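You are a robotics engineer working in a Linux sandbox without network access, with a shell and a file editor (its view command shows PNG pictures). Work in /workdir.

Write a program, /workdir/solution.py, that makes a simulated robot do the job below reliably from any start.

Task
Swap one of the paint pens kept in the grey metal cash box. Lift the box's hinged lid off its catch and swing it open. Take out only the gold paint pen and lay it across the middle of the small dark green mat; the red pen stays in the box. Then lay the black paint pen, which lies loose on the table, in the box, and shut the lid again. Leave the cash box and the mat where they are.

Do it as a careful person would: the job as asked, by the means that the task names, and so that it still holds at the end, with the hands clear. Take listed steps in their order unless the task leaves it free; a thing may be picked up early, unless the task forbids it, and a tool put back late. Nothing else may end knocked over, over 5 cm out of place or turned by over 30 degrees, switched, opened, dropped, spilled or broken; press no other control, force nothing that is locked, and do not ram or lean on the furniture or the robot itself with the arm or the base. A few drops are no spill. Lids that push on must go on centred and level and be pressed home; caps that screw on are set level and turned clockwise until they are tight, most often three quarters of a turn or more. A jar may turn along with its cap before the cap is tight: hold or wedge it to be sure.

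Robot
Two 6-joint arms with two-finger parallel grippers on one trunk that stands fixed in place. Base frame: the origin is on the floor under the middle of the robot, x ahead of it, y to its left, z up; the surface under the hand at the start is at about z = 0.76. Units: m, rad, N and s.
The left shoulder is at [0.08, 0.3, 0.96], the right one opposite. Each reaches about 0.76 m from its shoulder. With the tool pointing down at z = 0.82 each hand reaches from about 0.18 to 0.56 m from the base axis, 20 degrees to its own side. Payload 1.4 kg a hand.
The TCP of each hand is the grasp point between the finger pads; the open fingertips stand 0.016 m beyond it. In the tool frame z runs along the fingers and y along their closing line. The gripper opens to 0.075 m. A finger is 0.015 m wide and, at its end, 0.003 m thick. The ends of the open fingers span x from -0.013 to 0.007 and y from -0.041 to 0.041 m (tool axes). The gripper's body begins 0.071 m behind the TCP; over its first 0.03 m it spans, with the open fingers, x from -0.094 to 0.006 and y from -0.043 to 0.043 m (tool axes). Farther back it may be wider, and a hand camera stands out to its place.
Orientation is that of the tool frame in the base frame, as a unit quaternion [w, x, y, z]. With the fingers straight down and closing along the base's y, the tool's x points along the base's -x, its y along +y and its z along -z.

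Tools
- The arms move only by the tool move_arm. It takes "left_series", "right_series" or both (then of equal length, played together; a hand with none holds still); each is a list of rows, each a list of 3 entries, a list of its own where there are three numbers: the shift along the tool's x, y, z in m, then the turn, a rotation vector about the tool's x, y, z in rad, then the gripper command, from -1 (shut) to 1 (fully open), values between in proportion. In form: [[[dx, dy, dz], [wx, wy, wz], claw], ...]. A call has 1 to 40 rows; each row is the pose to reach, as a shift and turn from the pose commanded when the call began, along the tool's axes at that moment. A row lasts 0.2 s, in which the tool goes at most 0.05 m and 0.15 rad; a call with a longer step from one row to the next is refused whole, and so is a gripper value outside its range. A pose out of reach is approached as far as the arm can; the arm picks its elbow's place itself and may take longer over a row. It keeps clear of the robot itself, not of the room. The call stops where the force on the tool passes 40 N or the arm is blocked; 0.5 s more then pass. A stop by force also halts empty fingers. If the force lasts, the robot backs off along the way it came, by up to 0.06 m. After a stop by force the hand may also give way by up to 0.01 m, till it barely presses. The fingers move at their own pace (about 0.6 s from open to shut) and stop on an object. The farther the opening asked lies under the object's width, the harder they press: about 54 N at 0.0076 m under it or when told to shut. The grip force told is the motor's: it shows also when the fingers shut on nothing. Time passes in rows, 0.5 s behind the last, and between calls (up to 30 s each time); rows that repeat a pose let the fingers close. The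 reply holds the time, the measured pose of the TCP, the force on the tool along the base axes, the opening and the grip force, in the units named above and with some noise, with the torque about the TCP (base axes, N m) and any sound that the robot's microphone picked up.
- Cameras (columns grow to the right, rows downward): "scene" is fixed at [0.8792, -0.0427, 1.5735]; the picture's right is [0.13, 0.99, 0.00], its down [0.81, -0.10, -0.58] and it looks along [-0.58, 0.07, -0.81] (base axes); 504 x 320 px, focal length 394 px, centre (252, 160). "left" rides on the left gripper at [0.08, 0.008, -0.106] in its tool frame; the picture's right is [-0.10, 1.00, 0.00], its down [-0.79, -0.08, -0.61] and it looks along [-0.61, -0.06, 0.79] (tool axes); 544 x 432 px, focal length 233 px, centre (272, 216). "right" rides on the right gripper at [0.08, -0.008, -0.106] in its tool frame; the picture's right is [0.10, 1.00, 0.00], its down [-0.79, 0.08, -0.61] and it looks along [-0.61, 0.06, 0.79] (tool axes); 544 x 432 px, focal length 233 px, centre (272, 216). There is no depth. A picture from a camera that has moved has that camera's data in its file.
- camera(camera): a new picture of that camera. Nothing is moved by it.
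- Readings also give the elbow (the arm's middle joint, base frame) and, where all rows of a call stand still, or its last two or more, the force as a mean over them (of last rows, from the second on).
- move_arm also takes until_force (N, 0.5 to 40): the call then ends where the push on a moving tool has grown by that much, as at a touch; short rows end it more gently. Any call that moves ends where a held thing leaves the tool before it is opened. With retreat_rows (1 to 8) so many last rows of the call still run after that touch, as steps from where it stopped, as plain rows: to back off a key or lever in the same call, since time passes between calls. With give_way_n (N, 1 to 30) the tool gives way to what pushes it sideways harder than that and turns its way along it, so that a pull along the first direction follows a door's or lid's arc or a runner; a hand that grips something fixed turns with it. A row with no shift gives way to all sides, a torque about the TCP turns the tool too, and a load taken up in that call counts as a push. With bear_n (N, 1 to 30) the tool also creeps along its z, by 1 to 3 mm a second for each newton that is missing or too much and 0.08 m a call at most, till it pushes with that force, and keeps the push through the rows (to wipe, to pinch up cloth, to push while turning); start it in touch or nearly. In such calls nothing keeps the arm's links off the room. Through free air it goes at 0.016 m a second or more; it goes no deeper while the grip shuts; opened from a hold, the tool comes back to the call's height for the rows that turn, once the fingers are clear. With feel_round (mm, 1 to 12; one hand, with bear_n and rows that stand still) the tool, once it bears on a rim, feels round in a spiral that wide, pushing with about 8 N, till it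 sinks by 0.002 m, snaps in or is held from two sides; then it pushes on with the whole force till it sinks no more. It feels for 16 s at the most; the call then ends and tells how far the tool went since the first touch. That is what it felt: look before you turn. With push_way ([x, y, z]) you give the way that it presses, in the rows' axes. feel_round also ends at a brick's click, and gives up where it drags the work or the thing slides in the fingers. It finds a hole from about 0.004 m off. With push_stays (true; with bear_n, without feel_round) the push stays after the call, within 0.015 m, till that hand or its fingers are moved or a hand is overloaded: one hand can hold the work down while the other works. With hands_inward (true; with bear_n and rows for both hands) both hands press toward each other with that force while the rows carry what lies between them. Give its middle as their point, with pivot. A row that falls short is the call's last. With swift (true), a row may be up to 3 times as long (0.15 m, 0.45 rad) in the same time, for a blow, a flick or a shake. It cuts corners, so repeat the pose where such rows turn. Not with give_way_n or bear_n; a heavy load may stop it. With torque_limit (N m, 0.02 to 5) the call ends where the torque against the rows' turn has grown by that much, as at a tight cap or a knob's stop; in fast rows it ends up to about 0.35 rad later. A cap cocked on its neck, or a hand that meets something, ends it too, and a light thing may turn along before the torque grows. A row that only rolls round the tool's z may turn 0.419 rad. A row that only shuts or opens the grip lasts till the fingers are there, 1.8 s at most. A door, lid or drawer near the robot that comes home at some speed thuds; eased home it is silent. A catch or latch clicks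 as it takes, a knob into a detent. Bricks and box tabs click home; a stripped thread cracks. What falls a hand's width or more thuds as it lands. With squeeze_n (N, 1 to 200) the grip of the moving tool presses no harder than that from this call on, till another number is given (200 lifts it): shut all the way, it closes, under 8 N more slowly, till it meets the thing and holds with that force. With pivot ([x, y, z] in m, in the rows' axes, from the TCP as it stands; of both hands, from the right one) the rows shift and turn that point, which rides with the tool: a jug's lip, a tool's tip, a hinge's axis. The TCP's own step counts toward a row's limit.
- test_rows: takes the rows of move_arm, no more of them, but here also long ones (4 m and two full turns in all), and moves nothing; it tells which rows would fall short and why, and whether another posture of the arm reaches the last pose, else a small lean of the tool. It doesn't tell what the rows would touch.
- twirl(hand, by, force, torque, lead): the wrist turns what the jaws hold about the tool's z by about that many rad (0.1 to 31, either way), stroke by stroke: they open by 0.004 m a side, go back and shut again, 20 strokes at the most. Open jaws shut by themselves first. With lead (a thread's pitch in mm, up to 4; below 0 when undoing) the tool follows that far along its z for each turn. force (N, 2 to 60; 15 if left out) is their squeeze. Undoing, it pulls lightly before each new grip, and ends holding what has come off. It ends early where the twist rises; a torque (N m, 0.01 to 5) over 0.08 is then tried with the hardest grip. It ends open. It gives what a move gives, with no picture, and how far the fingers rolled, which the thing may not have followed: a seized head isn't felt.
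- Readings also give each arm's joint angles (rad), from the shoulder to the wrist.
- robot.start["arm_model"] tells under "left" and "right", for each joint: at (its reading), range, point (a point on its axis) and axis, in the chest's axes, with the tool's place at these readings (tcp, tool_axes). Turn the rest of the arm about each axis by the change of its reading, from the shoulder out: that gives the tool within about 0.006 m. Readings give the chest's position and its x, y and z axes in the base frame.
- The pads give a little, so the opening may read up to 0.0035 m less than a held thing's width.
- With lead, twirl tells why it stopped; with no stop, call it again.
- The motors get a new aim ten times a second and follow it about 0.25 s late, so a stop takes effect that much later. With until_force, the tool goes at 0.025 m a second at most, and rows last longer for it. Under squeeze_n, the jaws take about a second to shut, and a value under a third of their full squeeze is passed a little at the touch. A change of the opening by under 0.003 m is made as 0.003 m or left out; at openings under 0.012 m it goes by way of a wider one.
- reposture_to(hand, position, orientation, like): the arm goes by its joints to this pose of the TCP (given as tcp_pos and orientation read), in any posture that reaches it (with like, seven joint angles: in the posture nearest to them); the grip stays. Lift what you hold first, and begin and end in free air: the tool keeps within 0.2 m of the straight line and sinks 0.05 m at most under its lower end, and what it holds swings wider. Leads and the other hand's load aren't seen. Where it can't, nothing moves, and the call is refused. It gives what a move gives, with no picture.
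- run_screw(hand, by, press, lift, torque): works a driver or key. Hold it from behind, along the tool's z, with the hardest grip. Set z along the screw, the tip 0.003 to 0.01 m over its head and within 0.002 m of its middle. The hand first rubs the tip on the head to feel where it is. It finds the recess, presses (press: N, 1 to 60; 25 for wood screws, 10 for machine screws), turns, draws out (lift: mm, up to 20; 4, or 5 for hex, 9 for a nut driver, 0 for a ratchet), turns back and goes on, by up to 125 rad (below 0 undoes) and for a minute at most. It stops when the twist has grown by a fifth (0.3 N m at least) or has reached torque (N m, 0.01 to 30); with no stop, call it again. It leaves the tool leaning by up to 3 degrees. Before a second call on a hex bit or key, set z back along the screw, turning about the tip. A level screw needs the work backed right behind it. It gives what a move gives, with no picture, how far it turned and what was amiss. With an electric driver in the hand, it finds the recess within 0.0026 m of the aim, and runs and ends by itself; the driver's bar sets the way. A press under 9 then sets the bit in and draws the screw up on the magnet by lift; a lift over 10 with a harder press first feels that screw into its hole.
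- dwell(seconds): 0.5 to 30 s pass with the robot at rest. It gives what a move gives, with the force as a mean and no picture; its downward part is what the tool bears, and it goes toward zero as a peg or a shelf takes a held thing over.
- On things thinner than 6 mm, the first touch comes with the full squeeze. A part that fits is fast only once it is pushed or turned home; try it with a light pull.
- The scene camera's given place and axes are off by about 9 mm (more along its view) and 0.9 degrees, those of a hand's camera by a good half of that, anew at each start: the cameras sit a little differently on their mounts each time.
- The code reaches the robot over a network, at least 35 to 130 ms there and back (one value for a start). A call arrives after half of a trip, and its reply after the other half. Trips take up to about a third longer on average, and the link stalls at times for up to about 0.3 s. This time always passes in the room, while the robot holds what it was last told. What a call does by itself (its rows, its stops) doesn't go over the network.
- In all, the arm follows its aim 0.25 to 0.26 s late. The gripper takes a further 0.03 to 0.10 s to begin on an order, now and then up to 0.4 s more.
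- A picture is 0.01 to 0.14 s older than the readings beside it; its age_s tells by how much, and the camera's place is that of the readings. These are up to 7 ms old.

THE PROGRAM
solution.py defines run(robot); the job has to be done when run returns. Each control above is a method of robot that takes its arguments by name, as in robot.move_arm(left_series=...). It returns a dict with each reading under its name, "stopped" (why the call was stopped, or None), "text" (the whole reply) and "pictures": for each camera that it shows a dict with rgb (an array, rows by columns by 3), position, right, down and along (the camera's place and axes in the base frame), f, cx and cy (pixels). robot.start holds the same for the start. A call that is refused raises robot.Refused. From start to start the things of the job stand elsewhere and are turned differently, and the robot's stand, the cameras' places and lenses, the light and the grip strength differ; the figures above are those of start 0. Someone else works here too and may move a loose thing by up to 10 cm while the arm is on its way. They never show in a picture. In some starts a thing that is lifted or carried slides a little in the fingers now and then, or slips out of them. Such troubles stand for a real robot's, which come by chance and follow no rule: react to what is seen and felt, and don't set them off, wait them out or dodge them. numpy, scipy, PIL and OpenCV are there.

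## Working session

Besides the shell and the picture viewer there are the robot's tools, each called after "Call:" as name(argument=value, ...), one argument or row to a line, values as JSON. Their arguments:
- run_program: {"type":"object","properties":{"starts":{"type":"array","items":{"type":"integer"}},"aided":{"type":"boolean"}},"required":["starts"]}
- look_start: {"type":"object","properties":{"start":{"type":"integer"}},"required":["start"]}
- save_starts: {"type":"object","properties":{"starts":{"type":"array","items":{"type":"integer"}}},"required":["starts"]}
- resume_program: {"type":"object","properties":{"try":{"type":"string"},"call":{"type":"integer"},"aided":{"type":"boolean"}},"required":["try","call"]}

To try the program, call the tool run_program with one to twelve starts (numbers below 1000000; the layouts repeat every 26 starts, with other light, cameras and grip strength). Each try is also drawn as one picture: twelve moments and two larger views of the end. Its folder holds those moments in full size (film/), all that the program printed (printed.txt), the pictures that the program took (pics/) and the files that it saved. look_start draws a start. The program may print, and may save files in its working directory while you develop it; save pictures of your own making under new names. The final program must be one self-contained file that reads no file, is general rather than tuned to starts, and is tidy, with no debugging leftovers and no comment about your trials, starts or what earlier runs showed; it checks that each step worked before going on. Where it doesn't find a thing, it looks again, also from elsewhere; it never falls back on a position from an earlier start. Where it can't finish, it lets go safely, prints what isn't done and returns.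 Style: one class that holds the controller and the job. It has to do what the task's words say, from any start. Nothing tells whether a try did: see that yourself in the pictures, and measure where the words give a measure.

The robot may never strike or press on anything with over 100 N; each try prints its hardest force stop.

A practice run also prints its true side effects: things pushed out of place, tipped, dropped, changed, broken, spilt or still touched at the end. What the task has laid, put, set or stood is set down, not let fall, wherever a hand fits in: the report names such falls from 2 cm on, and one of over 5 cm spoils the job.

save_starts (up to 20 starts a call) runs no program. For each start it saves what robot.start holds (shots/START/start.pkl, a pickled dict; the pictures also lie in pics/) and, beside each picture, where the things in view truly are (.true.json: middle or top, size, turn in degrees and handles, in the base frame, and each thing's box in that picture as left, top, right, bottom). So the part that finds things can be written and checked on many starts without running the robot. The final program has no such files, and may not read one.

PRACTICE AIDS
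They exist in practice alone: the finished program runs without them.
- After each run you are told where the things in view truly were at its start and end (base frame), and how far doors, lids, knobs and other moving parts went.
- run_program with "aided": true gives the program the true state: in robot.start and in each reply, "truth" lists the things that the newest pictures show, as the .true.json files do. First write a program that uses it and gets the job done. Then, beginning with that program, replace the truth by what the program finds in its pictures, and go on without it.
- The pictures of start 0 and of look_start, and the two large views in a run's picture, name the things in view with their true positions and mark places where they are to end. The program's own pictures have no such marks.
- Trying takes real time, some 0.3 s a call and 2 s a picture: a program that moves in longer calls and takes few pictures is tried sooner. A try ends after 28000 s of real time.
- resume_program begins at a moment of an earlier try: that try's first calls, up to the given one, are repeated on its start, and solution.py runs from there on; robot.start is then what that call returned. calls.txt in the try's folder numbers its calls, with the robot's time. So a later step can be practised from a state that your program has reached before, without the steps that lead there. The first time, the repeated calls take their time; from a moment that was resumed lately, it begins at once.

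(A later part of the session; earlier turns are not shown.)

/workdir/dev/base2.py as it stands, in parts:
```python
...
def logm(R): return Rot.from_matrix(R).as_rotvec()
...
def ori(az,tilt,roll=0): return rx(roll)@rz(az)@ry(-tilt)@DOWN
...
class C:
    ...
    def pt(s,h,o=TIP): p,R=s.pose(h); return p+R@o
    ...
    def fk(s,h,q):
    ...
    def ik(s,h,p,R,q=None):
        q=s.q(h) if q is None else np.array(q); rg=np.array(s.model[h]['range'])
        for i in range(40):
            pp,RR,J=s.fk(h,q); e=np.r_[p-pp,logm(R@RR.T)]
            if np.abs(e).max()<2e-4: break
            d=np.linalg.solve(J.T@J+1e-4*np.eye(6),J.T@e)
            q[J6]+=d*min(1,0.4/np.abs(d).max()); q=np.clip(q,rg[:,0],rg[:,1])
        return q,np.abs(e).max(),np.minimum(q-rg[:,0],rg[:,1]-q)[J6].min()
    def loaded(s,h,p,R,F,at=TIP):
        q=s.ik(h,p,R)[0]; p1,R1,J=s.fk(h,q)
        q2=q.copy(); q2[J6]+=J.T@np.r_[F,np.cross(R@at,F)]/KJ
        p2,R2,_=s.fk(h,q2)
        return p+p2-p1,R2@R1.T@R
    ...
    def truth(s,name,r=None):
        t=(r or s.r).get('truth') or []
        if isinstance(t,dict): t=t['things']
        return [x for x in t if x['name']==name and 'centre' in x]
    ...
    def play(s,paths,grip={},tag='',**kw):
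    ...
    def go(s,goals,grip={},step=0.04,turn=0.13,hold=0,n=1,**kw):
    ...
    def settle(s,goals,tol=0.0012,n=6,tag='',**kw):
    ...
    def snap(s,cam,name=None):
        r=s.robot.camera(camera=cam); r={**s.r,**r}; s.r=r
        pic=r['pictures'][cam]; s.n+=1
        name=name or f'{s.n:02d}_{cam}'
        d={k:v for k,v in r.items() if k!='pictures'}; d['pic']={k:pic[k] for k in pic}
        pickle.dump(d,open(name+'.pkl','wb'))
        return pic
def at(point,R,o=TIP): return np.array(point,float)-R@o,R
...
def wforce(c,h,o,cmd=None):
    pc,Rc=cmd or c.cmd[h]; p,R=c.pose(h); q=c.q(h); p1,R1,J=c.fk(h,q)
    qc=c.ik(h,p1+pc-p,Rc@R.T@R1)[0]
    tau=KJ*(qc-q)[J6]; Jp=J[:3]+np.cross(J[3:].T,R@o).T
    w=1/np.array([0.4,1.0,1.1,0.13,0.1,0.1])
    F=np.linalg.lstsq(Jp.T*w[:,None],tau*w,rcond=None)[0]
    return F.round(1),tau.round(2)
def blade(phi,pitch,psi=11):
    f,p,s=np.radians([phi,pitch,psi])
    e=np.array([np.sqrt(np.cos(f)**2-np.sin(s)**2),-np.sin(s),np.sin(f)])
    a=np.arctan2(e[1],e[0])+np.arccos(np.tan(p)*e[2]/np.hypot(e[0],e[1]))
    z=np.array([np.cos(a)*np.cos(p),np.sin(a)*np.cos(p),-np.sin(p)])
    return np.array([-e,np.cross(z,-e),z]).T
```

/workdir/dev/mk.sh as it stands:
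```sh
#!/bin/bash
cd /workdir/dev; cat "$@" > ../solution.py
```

View /workdir/pics/v.png

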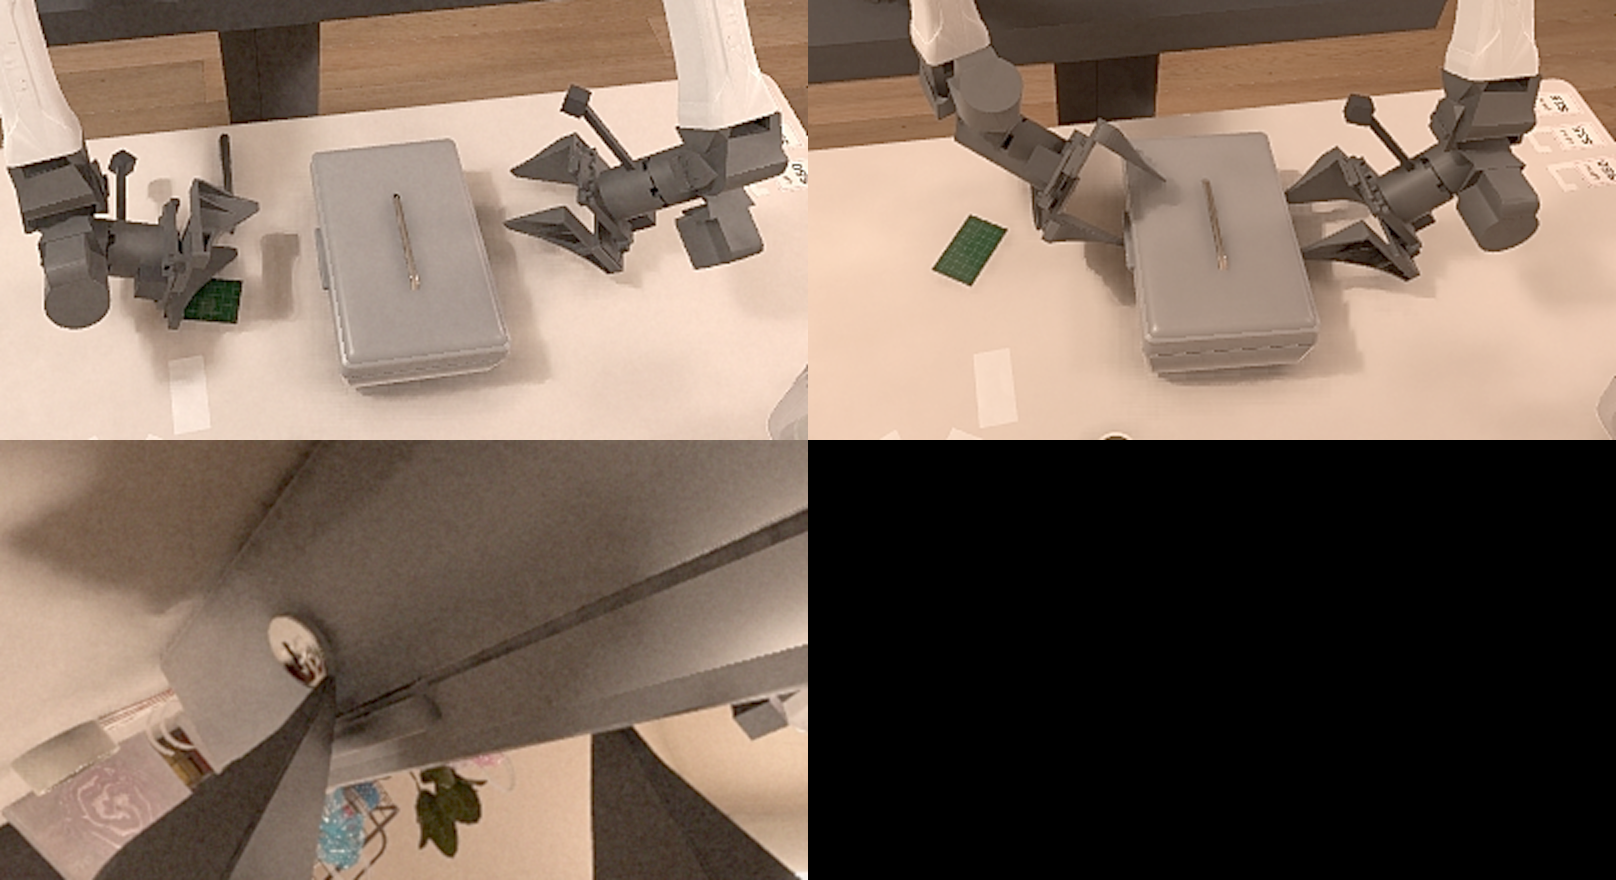

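```bash
cd /workdir/dev; cat >> base2.py <<'E'
def jgo(c,goals,grip={},seed={},step=0.045,turn=0.14,**kw):
    ends={}
    for h,(p,R) in goals.items():
        q0=c.ik(h,*c.cmd[h])[0]; q1,e,m=c.ik(h,np.array(p,float),R,seed.get(h,q0))
        if e>1e-3 or m<0.05: print('IK',h,round(e,4),round(m,2),np.degrees(q1).round(0))
        ends[h]=(q0,q1)
    n=1
    while True:
        paths={h:[c.fk(h,q0+(q1-q0)*i/n)[:2] for i in range(n+1)] for h,(q0,q1) in ends.items()}
        if all(np.linalg.norm(a[0]-b[0])<step and np.linalg.norm(logm(a[1].T@b[1]))<turn for v in paths.values() for a,b in zip(v,v[1:])): break
        n+=1
    for k in range(1,n+1,40): r=c.play({h:v[k:k+40] for h,v in paths.items()},grip,**kw)
    return r
LOW=np.array([0.004,-0.0375,0.016])
E
cat > e21.py <<'E'
def run(robot):
    c=C(robot)
    b=np.array(c.truth('cash box')[0]['centre']); xb,yb=b[:2]; x0=xb-0.008
    RL=ori(90,-50); PSI=9; PH0=0
    RB=lambda phi: blade(phi,10+phi/20,PSI)
    R0=RB(PH0)
    jgo(c,{'right':at([x0,yb-0.15,0.86],R0,LOW),'left':at([x0,yb+0.14,0.86],RL)},seed={'right':[0.2,0.8,0,1.9,-0.5,0.5,0.8],'left':[0,1,0,1.4,1,0.7,1.4]})
    c.go({'right':at([x0,yb-0.11,0.81],R0,LOW),'left':at([x0,yb+0.11,0.81],RL)})
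    c.snap('scene')
    c.settle({'right':at([x0,yb-0.10,0.806],R0,LOW),'left':at([x0,yb+0.10,0.803],RL)},n=3)
    c.settle({'right':at([x0,yb-0.088,0.807],R0,LOW),'left':at([x0,yb+0.093,0.803],RL)},n=3)
    pl=c.pt('left'); pr=c.pt('right',LOW)
    def pose(N,Fz,phi,z,dy=0):
        return c.loaded('right',*at([x0,pr[1]+dy,z],RB(phi),LOW),[0,N,Fz],LOW),c.loaded('left',*at([x0,pl[1],0.803],RL),[0,-N,-0.3*N])
    def push(N,Fz,phi,z,tag,dy=0,**kw):
        r,l=pose(N,Fz,phi,z,dy)
        c.go({'right':r,'left':l},step=0.012,turn=0.06,**kw)
        R=c.pt('right',LOW); L=c.pt('left'); b=c.truth('cash box')[0]
        print(tag,'R',((R-[xb,yb,0.8])*1000).round(1),wforce(c,'right',LOW)[0],'span',round((L[1]-R[1])*1000,1),np.degrees(np.arcsin(-c.pose('right')[1][2,0])).round(0),'lid',c.truth('cash box lid')[0]['now'],((np.array(b['centre'][:2])-[xb,yb])*1000).round(0),b['yaw'],b['tilt'])
    push(2.5,0,PH0,0.807,'touch')
    push(2.5,4.5,PH0,0.814,'up')
    push(2,5,PH0,0.815,'up')
    pl=c.pt('left'); pr=c.pt('right',LOW)
    push(5,3,PH0,pr[2],'N5')
    for N in(12,20): push(N,3,PH0,pr[2],f'N{N}')
    for p in (8,12,16,20): push(20,3,p,pr[2],f'p{p}')
    for N in(12,5): push(N,2,p,pr[2],f'N{N}')
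    c.snap('right')
    for p in (24,28,32,36,40): push(5,1.5,p,pr[2],f'p{p}')
    c.snap('right')
    push(2,2,p,pr[2],'N2')
    for k in range(2):
        pr=c.pt('right',LOW); push(2,4.5,p,pr[2],'lift')
    c.snap('scene')
E
./mk.sh base2.py e21.py
```

```text
(no output)
```

Call:
run_program(
  starts=[10,0],
  aided=true,
)

```text
start 10: the program ran to its end; ended at 30 s after 34 calls; force stops 0; side effects: cash box is still touched; cash box lid is still touched; picture: runs/029_start10/film.png
truly, at the start (base frame, m): cash box lid middle [0.47, 0.048, 0.836], turned to -0.0 degrees (shut 0.0, open 105.0); small craft mat middle [0.414, -0.207, 0.761], turned -32.0 degrees; paint pen middle [0.336, -0.13, 0.766], turned -90.0 degrees; paint pen cap middle [0.283, -0.131, 0.766], turned -90.0 degrees; tape backing middle [0.574, -0.186, 0.76], its own corners [[0.61, -0.166, 0.76], [0.536, -0.17, 0.76], [0.538, -0.206, 0.76], [0.613, -0.202, 0.76]], 100% lying open; tape backing middle [0.627, -0.293, 0.76], its own corners [[0.63, -0.266, 0.76], [0.603, -0.28, 0.76], [0.624, -0.319, 0.76], [0.651, -0.305, 0.76]], 100% lying open; 50 dollar hang tag middle [0.402, 0.537, 0.76], turned -177.0 degrees; 35 dollar hang tag middle [0.345, 0.537, 0.76], turned 180.0 degrees; cash box middle [0.47, 0.05, 0.786], turned 0.0 degrees; packed bath pouf middle [0.646, 0.467, 0.815], turned -86.0 degrees; fern gift bow middle [0.653, 0.441, 0.986], turned -88.0 degrees; fern gift bag middle [0.686, 0.451, 0.861]; bottle cap middle [0.694, 0.484, 0.914], turned -83.0 degrees; shower gel bottle middle [0.694, 0.484, 0.837], turned -83.0 degrees; cellophane sleeve middle [0.724, -0.212, 0.76], its own corners [[0.84, -0.197, 0.76], [0.672, -0.108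, 0.76], [0.608, -0.227, 0.76], [0.776, -0.316, 0.76]], 100% lying open; tape roll middle [0.661, -0.08, 0.769], turned -90.0 degrees
truly, at the end (base frame, m): cash box lid middle [0.47, 0.05, 0.836], turned to 0.0 degrees (shut 0.0, open 105.0); small craft mat middle [0.414, -0.207, 0.761], turned -32.0 degrees; cash box middle [0.47, 0.052, 0.786], turned -3.0 degrees; paint pen cap middle [0.283, -0.131, 0.766], turned -90.0 degrees; tape backing middle [0.574, -0.186, 0.76], its own corners [[0.61, -0.166, 0.76], [0.536, -0.17, 0.76], [0.538, -0.206, 0.76], [0.613, -0.202, 0.76]], 100% lying open; tape roll middle [0.661, -0.08, 0.769], turned -90.0 degrees; 25 dollar price card middle [0.7, -0.023, 0.761], its own corners [[0.693, 0.027, 0.76], [0.66, -0.055, 0.76], [0.707, -0.074, 0.76], [0.741, 0.008, 0.76]], 100% lying open; 35 dollar price card middle [0.705, -0.028, 0.762], its own corners [[0.693, 0.021, 0.761], [0.669, -0.064, 0.761], [0.718, -0.078, 0.76], [0.742, 0.007, 0.761]], 100% lying open; 50 dollar price card middle [0.71, -0.034, 0.762], its own corners [[0.694, 0.015, 0.762], [0.676, -0.072, 0.761], [0.726, -0.082, 0.76], [0.744, 0.005, 0.761]], 100% lying open; leaflet middle [0.726, -0.196, 0.761], its own corners [[0.816, -0.177, 0.76], [0.678, -0.118, 0.76], [0.637, -0.215, 0.76], [0.774, -0.274, 0.76]], 100% lying open; leaflet middle [0.728, -0.2, 0.762], its own corners [[0.819, -0.189, 0.761], [0.687, -0.118, 0.761], [0.637, -0.211, 0.761], [0.769, -0.282, 0.761]], 100% lying open; curling ribbon coil middle [0.776, 0.007, 0.779]; cellophane sleeve middle [0.724, -0.212, 0.76], its own corners [[0.84, -0.197, 0.76], [0.672, -0.108, 0.76], [0.608, -0.227, 0.76], [0.776, -0.316, 0.76]], 100% lying open; packed bath pouf middle [0.646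, 0.467, 0.815], turned -86.0 degrees; fern gift bag middle [0.686, 0.451, 0.861]; 50 dollar hang tag middle [0.402, 0.537, 0.76], turned -177.0 degrees
truly, parts that move: cash box lid turns from 0 (shut) to 105 (open) degrees: -0 at the start, -0 to 1.2 on the way, 0 at the end
touch R [-11.1 -84.9   6.2] [0.1 0.8 0.7] span 177.8 -0.0 lid -0.0 [0. 0.] 0.0 0
up R [-12.5 -84.7  13.4] [0.7 1.3 4.7] span 177.9 -0.0 lid -0.0 [0. 0.] 0.0 0
up R [-11.8 -85.   17.4] [0.6 1.1 4. ] span 178.5 -0.0 lid 0.0 [0. 0.] 0.0 0
N5 R [-12.1 -84.1  17.1] [1.  5.4 3. ] span 177.0 -0.0 lid 0.0 [0. 0.] 0.0 0
N12 R [-15.  -80.4  17. ] [ 0.8 10.4  3.4] span 172.1 -1.0 lid 0.0 [2. 2.] -3.0 0
N20 R [-16.8 -77.7  17.4] [ 0.4 17.   3.1] span 168.3 -1.0 lid 0.0 [2. 3.] -3.0 0
p8 R [-17.9 -76.8  17.4] [ 0.7 17.2  3.1] span 168.2 6.0 lid 0.2 [1. 4.] -3.0 0
p12 R [-19.  -76.5  17.3] [ 0.8 17.2  3.2] span 168.1 9.0 lid 0.4 [0. 4.] -4.0 0
p16 R [-19.2 -76.4  18.1] [ 0.9 17.5  3.3] span 167.9 14.0 lid 0.8 [0. 4.] -4.0 0
p20 R [-19.4 -76.1  18. ] [ 0.6 17.3  3.2] span 167.7 18.0 lid 1.2 [0. 4.] -4.0 0
N12 R [-18.3 -77.8  16.7] [0.9 9.9 1.9] span 171.0 18.0 lid 1.2 [0. 4.] -4.0 0
N5 R [-17.7 -80.1  13.4] [1.2 3.6 2.8] span 173.4 18.0 lid 0.0 [0. 3.] -4.0 0
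p24 R [-17.4 -79.8  12.2] [1.1 3.6 1.4] span 173.0 22.0 lid -0.0 [0. 3.] -4.0 0
p28 R [-16.6 -79.7  11.2] [0.5 2.8 2.2] span 172.8 26.0 lid -0.0 [0. 3.] -4.0 0
p32 R [-16.4 -79.9  10.4] [0.6 3.1 2.5] span 172.9 30.0 lid 0.0 [0. 3.] -4.0 0
p36 R [-15.9 -79.9   9.3] [0.1 2.6 2.8] span 172.8 34.0 lid 0.0 [0. 2.] -4.0 0
p40 R [-16.  -80.4   8.9] [-0.1  2.6  3.1] span 172.9 38.0 lid 0.0 [-1.  2.] -4.0 0
N2 R [-15.5 -81.2   8.5] [-0.  -0.2  3.5] span 174.3 38.0 lid 0.0 [-1.  2.] -4.0 0
lift R [-14.  -80.3   8.8] [1.6 3.  4.4] span 173.8 39.0 lid 0.0 [0. 2.] -3.0 0
lift R [-14.  -80.2   8.8] [1.8 3.5 4. ] span 173.8 39.0 lid 0.0 [0. 2.] -3.0 0

start 0: the program ran to its end; ended at 30 s after 32 calls; force stops 0; side effects: cash box is still touched; cash box lid is still touched; picture: runs/029_start0/film.png
truly, at the start (base frame, m): cash box lid middle [0.52, 0.098, 0.836], turned to -0.0 degrees (shut 0.0, open 105.0); small craft mat middle [0.524, -0.116, 0.761], turned 78.0 degrees; paint pen middle [0.386, -0.08, 0.766], turned -90.0 degrees; paint pen cap middle [0.333, -0.081, 0.766], turned -90.0 degrees; cash box middle [0.52, 0.1, 0.786], turned 0.0 degrees; paint pen middle [0.536, 0.1, 0.77], turned -90.0 degrees; tape backing middle [0.624, -0.136, 0.76], its own corners [[0.66, -0.116, 0.76], [0.586, -0.12, 0.76], [0.588, -0.156, 0.76], [0.663, -0.152, 0.76]], 100% lying open; tape backing middle [0.677, -0.243, 0.76], its own corners [[0.68, -0.216, 0.76], [0.653, -0.23, 0.76], [0.674, -0.269, 0.76], [0.701, -0.255, 0.76]], 100% lying open; 35 dollar hang tag middle [0.395, 0.587, 0.76], turned 180.0 degrees; 50 dollar hang tag middle [0.452, 0.587, 0.76], turned -177.0 degrees; 25 dollar hang tag middle [0.338, 0.587, 0.76], turned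 177.0 degrees; ribbon offcut middle [0.69, -0.367, 0.762]; paper scrap middle [0.683, -0.502, 0.761], its own corners [[0.729, -0.466, 0.76], [0.624, -0.5, 0.76], [0.636, -0.538, 0.76], [0.741, -0.504, 0.76]], 100% lying open; packed bath pouf middle [0.696, 0.517, 0.815], turned -86.0 degrees; fern gift bow middle [0.703, 0.491, 0.986], turned -88.0 degrees; body mist bottle middle [0.75, 0.459, 0.855], turned -85.0 degrees
truly, at the end (base frame, m): cash box lid middle [0.517, 0.096, 0.837], turned to 0.1 degrees (shut 0.0, open 105.0); small craft mat middle [0.524, -0.116, 0.761], turned 78.0 degrees; cash box middle [0.517, 0.098, 0.787], turned 0.0 degrees; paint pen cap middle [0.333, -0.081, 0.766], turned -90.0 degrees; tape backing middle [0.624, -0.136, 0.76], its own corners [[0.66, -0.116, 0.76], [0.586, -0.12, 0.76], [0.588, -0.156, 0.76], [0.663, -0.152, 0.76]], 100% lying open; tape roll middle [0.711, -0.03, 0.769], turned -90.0 degrees; 25 dollar price card middle [0.75, 0.027, 0.761], its own corners [[0.743, 0.077, 0.76], [0.71, -0.005, 0.76], [0.757, -0.024, 0.76], [0.791, 0.058, 0.76]], 100% lying open; 35 dollar price card middle [0.755, 0.022, 0.762], its own corners [[0.743, 0.071, 0.761], [0.719, -0.014, 0.761], [0.768, -0.028, 0.76], [0.792, 0.057, 0.761]], 100% lying open; 50 dollar price card middle [0.76, 0.016, 0.762], its own corners [[0.744, 0.065, 0.762], [0.726, -0.022, 0.761], [0.776, -0.032, 0.76], [0.794, 0.055, 0.761]], 100% lying open; tape backing middle [0.677, -0.243, 0.76], its own corners [[0.68, -0.216, 0.76], [0.653, -0.23, 0.76], [0.674, -0.269, 0.76], [0.701, -0.255, 0.76]], 100% lying open; leaflet middle [0.776, -0.146, 0.761], its own corners [[0.866, -0.127, 0.76], [0.728, -0.068, 0.76], [0.687, -0.165, 0.76],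 [0.824, -0.224, 0.76]], 100% lying open; leaflet middle [0.778, -0.15, 0.762], its own corners [[0.869, -0.139, 0.761], [0.737, -0.068, 0.761], [0.687, -0.161, 0.761], [0.819, -0.232, 0.761]], 100% lying open; cellophane sleeve middle [0.774, -0.162, 0.76], its own corners [[0.89, -0.147, 0.76], [0.722, -0.058, 0.76], [0.658, -0.177, 0.76], [0.826, -0.266, 0.76]], 100% lying open; curling ribbon coil middle [0.826, 0.057, 0.779]; body mist bottle middle [0.75, 0.459, 0.855], turned -85.0 degrees; packed bath pouf middle [0.696, 0.517, 0.815], turned -86.0 degrees
truly, parts that move: cash box lid turns from 0 (shut) to 105 (open) degrees: -0 at the start, -0 to 1.3 on the way, 0.1 at the end
touch R [-10.3 -81.9  10.1] [0.  0.5 0. ] span 169.0 0.0 lid -0.0 [0. 0.] 0.0 0
up R [ -9.9 -80.9  21.9] [0.  0.5 2.8] span 168.0 1.0 lid 0.0 [0. 0.] 0.0 0
up R [ -9.4 -81.8  22. ] [-0.1  0.3  2.7] span 169.4 1.0 lid 0.0 [0. 0.] 0.0 0
N5 R [-11.7 -76.   21.4] [-0.1  3.   1.5] span 161.4 1.0 lid 0.0 [ 0. -1.] 0.0 0
N12 R [-13.  -73.6  21.7] [-0.1  9.1  2.4] span 156.3 1.0 lid 0.0 [ 0. -1.] 0.0 0
N20 R [-14.4 -71.4  22.7] [-0.5 16.   2.4] span 151.6 1.0 lid 0.0 [ 0. -1.] 0.0 0
p8 R [-18.3 -70.9  22.1] [ 0.3 16.7  2.5] span 151.5 6.0 lid 0.2 [-4. -1.] -1.0 0
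p12 R [-18.2 -71.   22.5] [ 0.4 16.9  2.9] span 151.7 10.0 lid 0.5 [-4. -1.] -1.0 0
p16 R [-18.2 -71.   22.8] [ 0.6 17.4  2.5] span 151.7 14.0 lid 0.8 [-4. -1.] -1.0 0
p20 R [-18.6 -70.9  23.4] [ 0.5 17.3  2.8] span 151.7 19.0 lid 1.3 [-4. -1.] -1.0 0
N12 R [-17.8 -73.2  21.9] [ 1.  10.3  1.6] span 155.6 19.0 lid 1.2 [-4. -1.] -1.0 0
N5 R [-16.7 -75.3  20.8] [1.2 3.9 1.4] span 159.7 19.0 lid 1.2 [-4. -1.] -1.0 0
p24 R [-16.7 -75.9  16.4] [1.1 3.9 1.1] span 159.7 22.0 lid -0.0 [-3. -2.] -1.0 0
p28 R [-16.  -75.8  16.4] [1.  3.8 1.8] span 159.7 27.0 lid -0.0 [-3. -2.] -1.0 0
p32 R [-15.6 -75.8  15.9] [0.6 3.5 1.4] span 159.6 30.0 lid 0.0 [-3. -2.] -1.0 0
p36 R [-15.  -75.8  15. ] [0.5 3.3 2.3] span 159.6 34.0 lid -0.0 [-3. -2.] -1.0 0
p40 R [-14.5 -75.9  14.3] [0.  3.  2.1] span 159.7 38.0 lid 0.0 [-3. -2.] -1.0 0
N2 R [-13.  -77.9  14.7] [0.4 1.  2.2] span 162.9 39.0 lid 0.0 [-3. -2.] -1.0 0
lift R [-12.9 -76.9  15.2] [1.4 3.  4. ] span 161.6 39.0 lid 0.1 [-3. -2.] 0.0 0
lift R [-12.8 -76.8  15.3] [1.7 3.6 3.7] span 161.5 39.0 lid 0.1 [-3. -2.] 0.0 0
```

```bash
cd /workdir/dev; python - <<'E'
s=open('e21.py').read()
a=s.index("    push(5,3,PH0"); 
s=s[:a]+'''    push(12,3,PH0,pr[2],'N12')
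    for p in (10,20,26,30,34,38): push(12,3 if p<24 else 2,p,pr[2],f'p{p}')
    c.snap('right')
    push(6,2,p,pr[2],'N6')
    push(2,2,p,pr[2],'N2')
    for k in range(2):
        pr=c.pt('right',LOW); push(2,4.5,p,pr[2],'lift')
    c.snap('scene')
'''
open('e22.py','w').write(s)
E
./mk.sh base2.py e22.py
```

```text
(no output)
```

Call:
run_program(
  starts=[10,0,3],
  aided=true,
)

```text
start 10: the program ran to its end; ended at 25 s after 27 calls; force stops 0; side effects: cash box is still touched; cash box lid is still touched; picture: runs/030_start10/film.png
truly, at the start (base frame, m): cash box lid middle [0.47, 0.048, 0.836], turned to -0.0 degrees (shut 0.0, open 105.0); small craft mat middle [0.414, -0.207, 0.761], turned -32.0 degrees; paint pen middle [0.336, -0.13, 0.766], turned -90.0 degrees; paint pen cap middle [0.283, -0.131, 0.766], turned -90.0 degrees; tape backing middle [0.574, -0.186, 0.76], its own corners [[0.61, -0.166, 0.76], [0.536, -0.17, 0.76], [0.538, -0.206, 0.76], [0.613, -0.202, 0.76]], 100% lying open; tape backing middle [0.627, -0.293, 0.76], its own corners [[0.63, -0.266, 0.76], [0.603, -0.28, 0.76], [0.624, -0.319, 0.76], [0.651, -0.305, 0.76]], 100% lying open; 50 dollar hang tag middle [0.402, 0.537, 0.76], turned -177.0 degrees; 35 dollar hang tag middle [0.345, 0.537, 0.76], turned 180.0 degrees; cash box middle [0.47, 0.05, 0.786], turned 0.0 degrees; packed bath pouf middle [0.646, 0.467, 0.815], turned -86.0 degrees; fern gift bow middle [0.653, 0.441, 0.986], turned -88.0 degrees; fern gift bag middle [0.686, 0.451, 0.861]; bottle cap middle [0.694, 0.484, 0.914], turned -83.0 degrees; shower gel bottle middle [0.694, 0.484, 0.837], turned -83.0 degrees; cellophane sleeve middle [0.724, -0.212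, 0.76], its own corners [[0.84, -0.197, 0.76], [0.672, -0.108, 0.76], [0.608, -0.227, 0.76], [0.776, -0.316, 0.76]], 100% lying open; tape roll middle [0.661, -0.08, 0.769], turned -90.0 degrees
truly, at the end (base frame, m): cash box lid middle [0.469, 0.048, 0.837], turned to 0.0 degrees (shut 0.0, open 105.0); small craft mat middle [0.414, -0.207, 0.761], turned -32.0 degrees; cash box middle [0.469, 0.05, 0.786], turned -2.0 degrees; paint pen cap middle [0.283, -0.131, 0.766], turned -90.0 degrees; tape backing middle [0.574, -0.186, 0.76], its own corners [[0.61, -0.166, 0.76], [0.536, -0.17, 0.76], [0.538, -0.206, 0.76], [0.613, -0.202, 0.76]], 100% lying open; tape roll middle [0.661, -0.08, 0.769], turned -90.0 degrees; 25 dollar price card middle [0.7, -0.023, 0.761], its own corners [[0.693, 0.027, 0.76], [0.66, -0.055, 0.76], [0.707, -0.074, 0.76], [0.741, 0.008, 0.76]], 100% lying open; 35 dollar price card middle [0.705, -0.028, 0.762], its own corners [[0.693, 0.021, 0.761], [0.669, -0.064, 0.761], [0.718, -0.078, 0.76], [0.742, 0.007, 0.761]], 100% lying open; 50 dollar price card middle [0.71, -0.034, 0.762], its own corners [[0.694, 0.015, 0.762], [0.676, -0.072, 0.761], [0.726, -0.082, 0.76], [0.744, 0.005, 0.761]], 100% lying open; leaflet middle [0.726, -0.196, 0.761], its own corners [[0.816, -0.177, 0.76], [0.678, -0.118, 0.76], [0.637, -0.215, 0.76], [0.774, -0.274, 0.76]], 100% lying open; leaflet middle [0.728, -0.2, 0.762], its own corners [[0.819, -0.189, 0.761], [0.687, -0.118, 0.761], [0.637, -0.211, 0.761], [0.769, -0.282, 0.761]], 100% lying open; curling ribbon coil middle [0.776, 0.007, 0.779]; cellophane sleeve middle [0.724, -0.212, 0.76], its own corners [[0.84, -0.197, 0.76], [0.672, -0.108, 0.76], [0.608, -0.227, 0.76], [0.776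, -0.316, 0.76]], 100% lying open; packed bath pouf middle [0.646, 0.467, 0.815], turned -86.0 degrees; fern gift bag middle [0.686, 0.451, 0.861]; 50 dollar hang tag middle [0.402, 0.537, 0.76], turned -177.0 degrees
truly, parts that move: cash box lid turns from 0 (shut) to 105 (open) degrees: -0 at the start, -0 to 0.1 on the way, 0 at the end
touch R [ -9.8 -84.7   7.5] [-0.1  0.9  0.5] span 177.5 0.0 lid -0.0 [0. 0.] 0.0 0
up R [-11.5 -84.9  13.8] [0.8 1.6 5.3] span 177.7 -0.0 lid -0.0 [0. 0.] 0.0 0
up R [-11.5 -85.4  17.1] [0.9 1.5 5.5] span 178.1 0.0 lid 0.0 [0. 0.] 0.0 0
N12 R [-12.8 -82.8  17.1] [ 0.7 11.3  3.3] span 173.2 -0.0 lid 0.0 [0. 0.] 0.0 0
p10 R [-14.5 -82.4  17.1] [ 1.1 11.9  2. ] span 172.9 8.0 lid 0.1 [0. 0.] -1.0 0
p20 R [-16.7 -81.4  14.4] [ 1.3 11.7  2.4] span 171.7 18.0 lid 0.1 [-1.  1.] -2.0 0
p26 R [-16.9 -81.1  12.7] [ 1.4 11.6  2.3] span 171.5 24.0 lid 0.0 [-2.  1.] -2.0 0
p30 R [-16.8 -80.5  11.9] [ 1.  10.9  2.3] span 170.7 28.0 lid 0.0 [-2.  1.] -2.0 0
p34 R [-16.3 -80.4  10.7] [ 0.7 10.6  2.6] span 170.6 32.0 lid 0.0 [-2.  1.] -2.0 0
p38 R [-16.7 -80.4   9.7] [ 0.6 10.5  2.9] span 170.5 36.0 lid 0.0 [-2.  0.] -3.0 0
N6 R [-16.3 -81.9   9.1] [0.5 4.6 2.9] span 172.7 36.0 lid 0.0 [-2.  0.] -3.0 0
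N2 R [-15.3 -82.8   9. ] [0.3 0.5 3.5] span 174.6 36.0 lid 0.0 [-2.  0.] -3.0 0
lift R [-14.  -82.1   9.1] [1.5 3.  4.4] span 174.3 37.0 lid 0.0 [-1.  0.] -2.0 0
lift R [-14.  -82.    9.3] [1.7 3.4 4.2] span 174.2 37.0 lid 0.0 [-1.  0.] -2.0 0

start 0: the program ran to its end; ended at 24 s after 25 calls; force stops 0; side effects: cash box is still touched; cash box lid is still touched; picture: runs/030_start0/film.png
truly, at the start (base frame, m): cash box lid middle [0.52, 0.098, 0.836], turned to -0.0 degrees (shut 0.0, open 105.0); small craft mat middle [0.524, -0.116, 0.761], turned 78.0 degrees; paint pen middle [0.386, -0.08, 0.766], turned -90.0 degrees; paint pen cap middle [0.333, -0.081, 0.766], turned -90.0 degrees; cash box middle [0.52, 0.1, 0.786], turned 0.0 degrees; paint pen middle [0.536, 0.1, 0.77], turned -90.0 degrees; tape backing middle [0.624, -0.136, 0.76], its own corners [[0.66, -0.116, 0.76], [0.586, -0.12, 0.76], [0.588, -0.156, 0.76], [0.663, -0.152, 0.76]], 100% lying open; tape backing middle [0.677, -0.243, 0.76], its own corners [[0.68, -0.216, 0.76], [0.653, -0.23, 0.76], [0.674, -0.269, 0.76], [0.701, -0.255, 0.76]], 100% lying open; 35 dollar hang tag middle [0.395, 0.587, 0.76], turned 180.0 degrees; 50 dollar hang tag middle [0.452, 0.587, 0.76], turned -177.0 degrees; 25 dollar hang tag middle [0.338, 0.587, 0.76], turned 177.0 degrees; ribbon offcut middle [0.69, -0.367, 0.762]; paper scrap middle [0.683, -0.502, 0.761], its own corners [[0.729, -0.466, 0.76], [0.624, -0.5, 0.76], [0.636, -0.538, 0.76], [0.741, -0.504, 0.76]], 100% lying open; packed bath pouf middle [0.696, 0.517, 0.815], turned -86.0 degrees; fern gift bow middle [0.703, 0.491, 0.986], turned -88.0 degrees; body mist bottle middle [0.75, 0.459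, 0.855], turned -85.0 degrees
truly, at the end (base frame, m): cash box lid middle [0.519, 0.096, 0.837], turned to 0.1 degrees (shut 0.0, open 105.0); small craft mat middle [0.524, -0.116, 0.761], turned 78.0 degrees; paint pen middle [0.386, -0.08, 0.766], turned -90.0 degrees; cash box middle [0.519, 0.098, 0.787], turned 0.0 degrees; paint pen cap middle [0.333, -0.081, 0.766], turned -90.0 degrees; tape backing middle [0.624, -0.136, 0.76], its own corners [[0.66, -0.116, 0.76], [0.586, -0.12, 0.76], [0.588, -0.156, 0.76], [0.663, -0.152, 0.76]], 100% lying open; tape roll middle [0.711, -0.03, 0.769], turned -90.0 degrees; 25 dollar price card middle [0.75, 0.027, 0.761], its own corners [[0.743, 0.077, 0.76], [0.71, -0.005, 0.76], [0.757, -0.024, 0.76], [0.791, 0.058, 0.76]], 100% lying open; 35 dollar price card middle [0.755, 0.022, 0.762], its own corners [[0.743, 0.071, 0.761], [0.719, -0.014, 0.761], [0.768, -0.028, 0.76], [0.792, 0.057, 0.761]], 100% lying open; 50 dollar price card middle [0.76, 0.016, 0.762], its own corners [[0.744, 0.065, 0.762], [0.726, -0.022, 0.761], [0.776, -0.032, 0.76], [0.794, 0.055, 0.761]], 100% lying open; tape backing middle [0.677, -0.243, 0.76], its own corners [[0.68, -0.216, 0.76], [0.653, -0.23, 0.76], [0.674, -0.269, 0.76], [0.701, -0.255, 0.76]], 100% lying open; leaflet middle [0.776, -0.146, 0.761], its own corners [[0.866, -0.127, 0.76], [0.728, -0.068, 0.76], [0.687, -0.165, 0.76], [0.824, -0.224, 0.76]], 100% lying open; leaflet middle [0.778, -0.15, 0.762], its own corners [[0.869, -0.139, 0.761], [0.737, -0.068, 0.761], [0.687, -0.161, 0.761], [0.819, -0.232, 0.761]], 100% lying open; cellophane sleeve middle [0.774, -0.162, 0.76], its own corners [[0.89, -0.147, 0.76], [0.722, -0.058, 0.76], [0.658, -0.177,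 0.76], [0.826, -0.266, 0.76]], 100% lying open; curling ribbon coil middle [0.826, 0.057, 0.779]; body mist bottle middle [0.75, 0.459, 0.855], turned -85.0 degrees
truly, parts that move: cash box lid turns from 0 (shut) to 105 (open) degrees: -0 at the start, -0 to 2.3 on the way, 0.1 at the end
touch R [-11.  -81.5  10. ] [-0.2  0.3 -0.6] span 169.1 0.0 lid -0.0 [0. 0.] 0.0 0
up R [-10.3 -80.7  22.1] [-0.   0.5  2.2] span 168.3 1.0 lid 0.0 [0. 0.] 0.0 0
up R [-10.2 -81.7  21.9] [0.2 0.5 3.1] span 169.8 1.0 lid 0.0 [0. 0.] 0.0 0
N12 R [-13.8 -73.5  21.7] [-0.1  9.   2. ] span 156.7 1.0 lid 0.0 [ 0. -1.] 0.0 0
p10 R [-13.6 -73.6  21.4] [0.2 9.5 2.4] span 156.7 9.0 lid 0.3 [ 0. -1.] 0.0 0
p20 R [-13.6 -73.6  21.4] [ 0.6 10.2  2.5] span 156.7 19.0 lid 0.8 [ 0. -1.] 0.0 0
p26 R [-13.6 -73.6  21.7] [ 0.8 10.6  1.2] span 156.7 25.0 lid 1.2 [ 0. -1.] 0.0 0
p30 R [-13.5 -73.8  22.2] [ 0.7 10.7  1.4] span 156.9 29.0 lid 1.6 [ 0. -1.] 0.0 0
p34 R [-13.9 -73.5  22.5] [ 1.  11.1  0.8] span 156.5 33.0 lid 1.9 [ 0. -1.] 0.0 0
p38 R [-14.  -73.5  23. ] [ 1.3 11.5  1. ] span 156.7 37.0 lid 2.2 [ 0. -1.] 0.0 0
N6 R [-13.  -75.7  22. ] [0.8 5.3 1.4] span 160.4 37.0 lid 2.3 [ 0. -1.] 0.0 0
N2 R [-13.8 -79.1  16.3] [1.  1.9 2.3] span 163.8 36.0 lid 0.0 [-1. -3.] -1.0 0
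lift R [-12.6 -78.6  16.6] [1.5 3.1 4.5] span 163.4 37.0 lid 0.1 [-1. -2.] 0.0 0
lift R [-12.7 -78.6  16.6] [1.4 3.2 4.5] span 163.4 37.0 lid 0.1 [-1. -2.] 0.0 0

start 3: the program ran to its end; ended at 26 s after 26 calls; force stops 0; side effects: cash box is still touched; cash box lid is still touched; picture: runs/030_start3/film.png
truly, at the start (base frame, m): cash box lid middle [0.47, 0.098, 0.836], turned to -0.0 degrees (shut 0.0, open 105.0); small craft mat middle [0.392, -0.227, 0.761], turned 138.0 degrees; paint pen middle [0.336, -0.08, 0.766], turned -90.0 degrees; cash box middle [0.47, 0.1, 0.786], turned 0.0 degrees; tape backing middle [0.627, -0.243, 0.76], its own corners [[0.63, -0.216, 0.76], [0.603, -0.23, 0.76], [0.624, -0.269, 0.76], [0.651, -0.255, 0.76]], 100% lying open; tape backing middle [0.574, -0.136, 0.76], its own corners [[0.61, -0.116, 0.76], [0.536, -0.12, 0.76], [0.538, -0.156, 0.76], [0.613, -0.152, 0.76]], 100% lying open; paint pen cap middle [0.283, -0.081, 0.766], turned -90.0 degrees; ribbon offcut middle [0.64, -0.367, 0.762]; 50 dollar hang tag middle [0.402, 0.587, 0.76], turned -177.0 degrees; 35 dollar hang tag middle [0.345, 0.587, 0.76], turned 180.0 degrees; 25 dollar hang tag middle [0.288, 0.587, 0.76], turned 177.0 degrees; paper scrap middle [0.633, -0.502, 0.761], its own corners [[0.679, -0.466, 0.76], [0.574, -0.5, 0.76], [0.586, -0.538, 0.76], [0.691, -0.504, 0.76]], 100% lying open; packed bath pouf middle [0.646, 0.517, 0.815], turned -86.0 degrees; fern gift bow middle [0.653, 0.491, 0.986], turned -88.0 degrees; body mist bottle middle [0.7, 0.459, 0.855], turned -85.0 degrees; water glass middle [0.3, -0.633, 0.813], turned -90.0 degrees
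truly, at the end (base frame, m): cash box lid middle [0.466, 0.098, 0.837], turned to 0.1 degrees (shut 0.0, open 105.0); small craft mat middle [0.392, -0.227, 0.761], turned 138.0 degrees; cash box middle [0.466, 0.101, 0.787], turned -1.0 degrees; paint pen cap middle [0.283, -0.081, 0.766], turned -90.0 degrees; tape backing middle [0.574, -0.136, 0.76], its own corners [[0.61, -0.116, 0.76], [0.536, -0.12, 0.76], [0.538, -0.156, 0.76], [0.613, -0.152, 0.76]], 100% lying open; tape roll middle [0.661, -0.03, 0.769], turned -90.0 degrees; 25 dollar price card middle [0.7, 0.027, 0.761], its own corners [[0.693, 0.077, 0.76], [0.66, -0.005, 0.76], [0.707, -0.024, 0.76], [0.741, 0.058, 0.76]], 100% lying open; 35 dollar price card middle [0.705, 0.022, 0.762], its own corners [[0.693, 0.071, 0.761], [0.669, -0.014, 0.761], [0.718, -0.028, 0.76], [0.742, 0.057, 0.761]], 100% lying open; 50 dollar price card middle [0.71, 0.016, 0.762], its own corners [[0.694, 0.065, 0.762], [0.676, -0.022, 0.761], [0.726, -0.032, 0.76], [0.744, 0.055, 0.761]], 100% lying open; tape backing middle [0.627, -0.243, 0.76], its own corners [[0.63, -0.216, 0.76], [0.603, -0.23, 0.76], [0.624, -0.269, 0.76], [0.651, -0.255, 0.76]], 100% lying open; leaflet middle [0.726, -0.146, 0.761], its own corners [[0.816, -0.127, 0.76], [0.678, -0.068, 0.76], [0.637, -0.165, 0.76], [0.774, -0.224, 0.76]], 100% lying open; leaflet middle [0.728, -0.15, 0.762], its own corners [[0.819, -0.139, 0.761], [0.687, -0.068, 0.761], [0.637, -0.161, 0.761], [0.769, -0.232, 0.761]], 100% lying open; cellophane sleeve middle [0.724, -0.162, 0.76], its own corners [[0.84, -0.147, 0.76], [0.672, -0.058, 0.76], [0.608, -0.177, 0.76], [0.776, -0.266, 0.76]], 100% lying open; curling ribbon coil middle [0.776, 0.057, 0.779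]; body mist bottle middle [0.7, 0.459, 0.855], turned -85.0 degrees; packed bath pouf middle [0.646, 0.517, 0.815], turned -86.0 degrees
truly, parts that move: cash box lid turns from 0 (shut) to 105 (open) degrees: -0 at the start, -0 to 0.4 on the way, 0.1 at the end
touch R [ -9.2 -86.4   8. ] [-0.   1.6  0.1] span 175.9 0.0 lid -0.0 [0. 0.] 0.0 0
up R [ -9.8 -86.3  11.8] [-0.1  1.4  3.8] span 175.8 0.0 lid 0.0 [0. 0.] 0.0 0
up R [ -9.7 -86.3  12. ] [-0.1  0.9  4.3] span 176.0 0.0 lid 0.0 [0. 0.] 0.0 0
N12 R [-11.1 -84.4  11.7] [ 0.1 11.2  2.5] span 171.5 -0.0 lid 0.0 [0. 0.] 0.0 0
p10 R [-11.3 -83.6  11.4] [ 0.8 12.   2.1] span 171.2 8.0 lid 0.4 [0. 1.] 0.0 0
p20 R [-11.1 -82.7   7.7] [-0.2 10.2  3.1] span 170.4 19.0 lid 0.0 [0. 1.] 0.0 0
p26 R [-10.9 -82.7   5.8] [-0.  10.3  3.1] span 170.3 25.0 lid 0.0 [0. 1.] 0.0 0
p30 R [-10.5 -82.5   4.5] [-0.4  9.8  3.7] span 170.2 29.0 lid 0.0 [0. 1.] 0.0 0
p34 R [-11.4 -82.6   3.4] [-0.  10.4  3. ] span 170.1 32.0 lid 0.0 [-1.  1.] -1.0 0
p38 R [-13.9 -83.1   2.3] [ 0.2 10.6  3.5] span 170.3 36.0 lid 0.0 [-4.  1.] -1.0 0
N6 R [-13.5 -84.1   1.6] [0.2 4.7 3.7] span 172.2 36.0 lid 0.0 [-4.  0.] -1.0 0
N2 R [-12.8 -85.2   1.2] [0.1 0.9 3.9] span 174.6 36.0 lid 0.0 [-4.  0.] -1.0 0
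lift R [-12.  -84.4   1.9] [0.8 2.2 5.3] span 173.5 37.0 lid 0.1 [-4.  1.] -1.0 0
lift R [-12.2 -84.4   1.8] [1.  2.6 5.2] span 173.3 37.0 lid 0.1 [-4.  1.] -1.0 0
```

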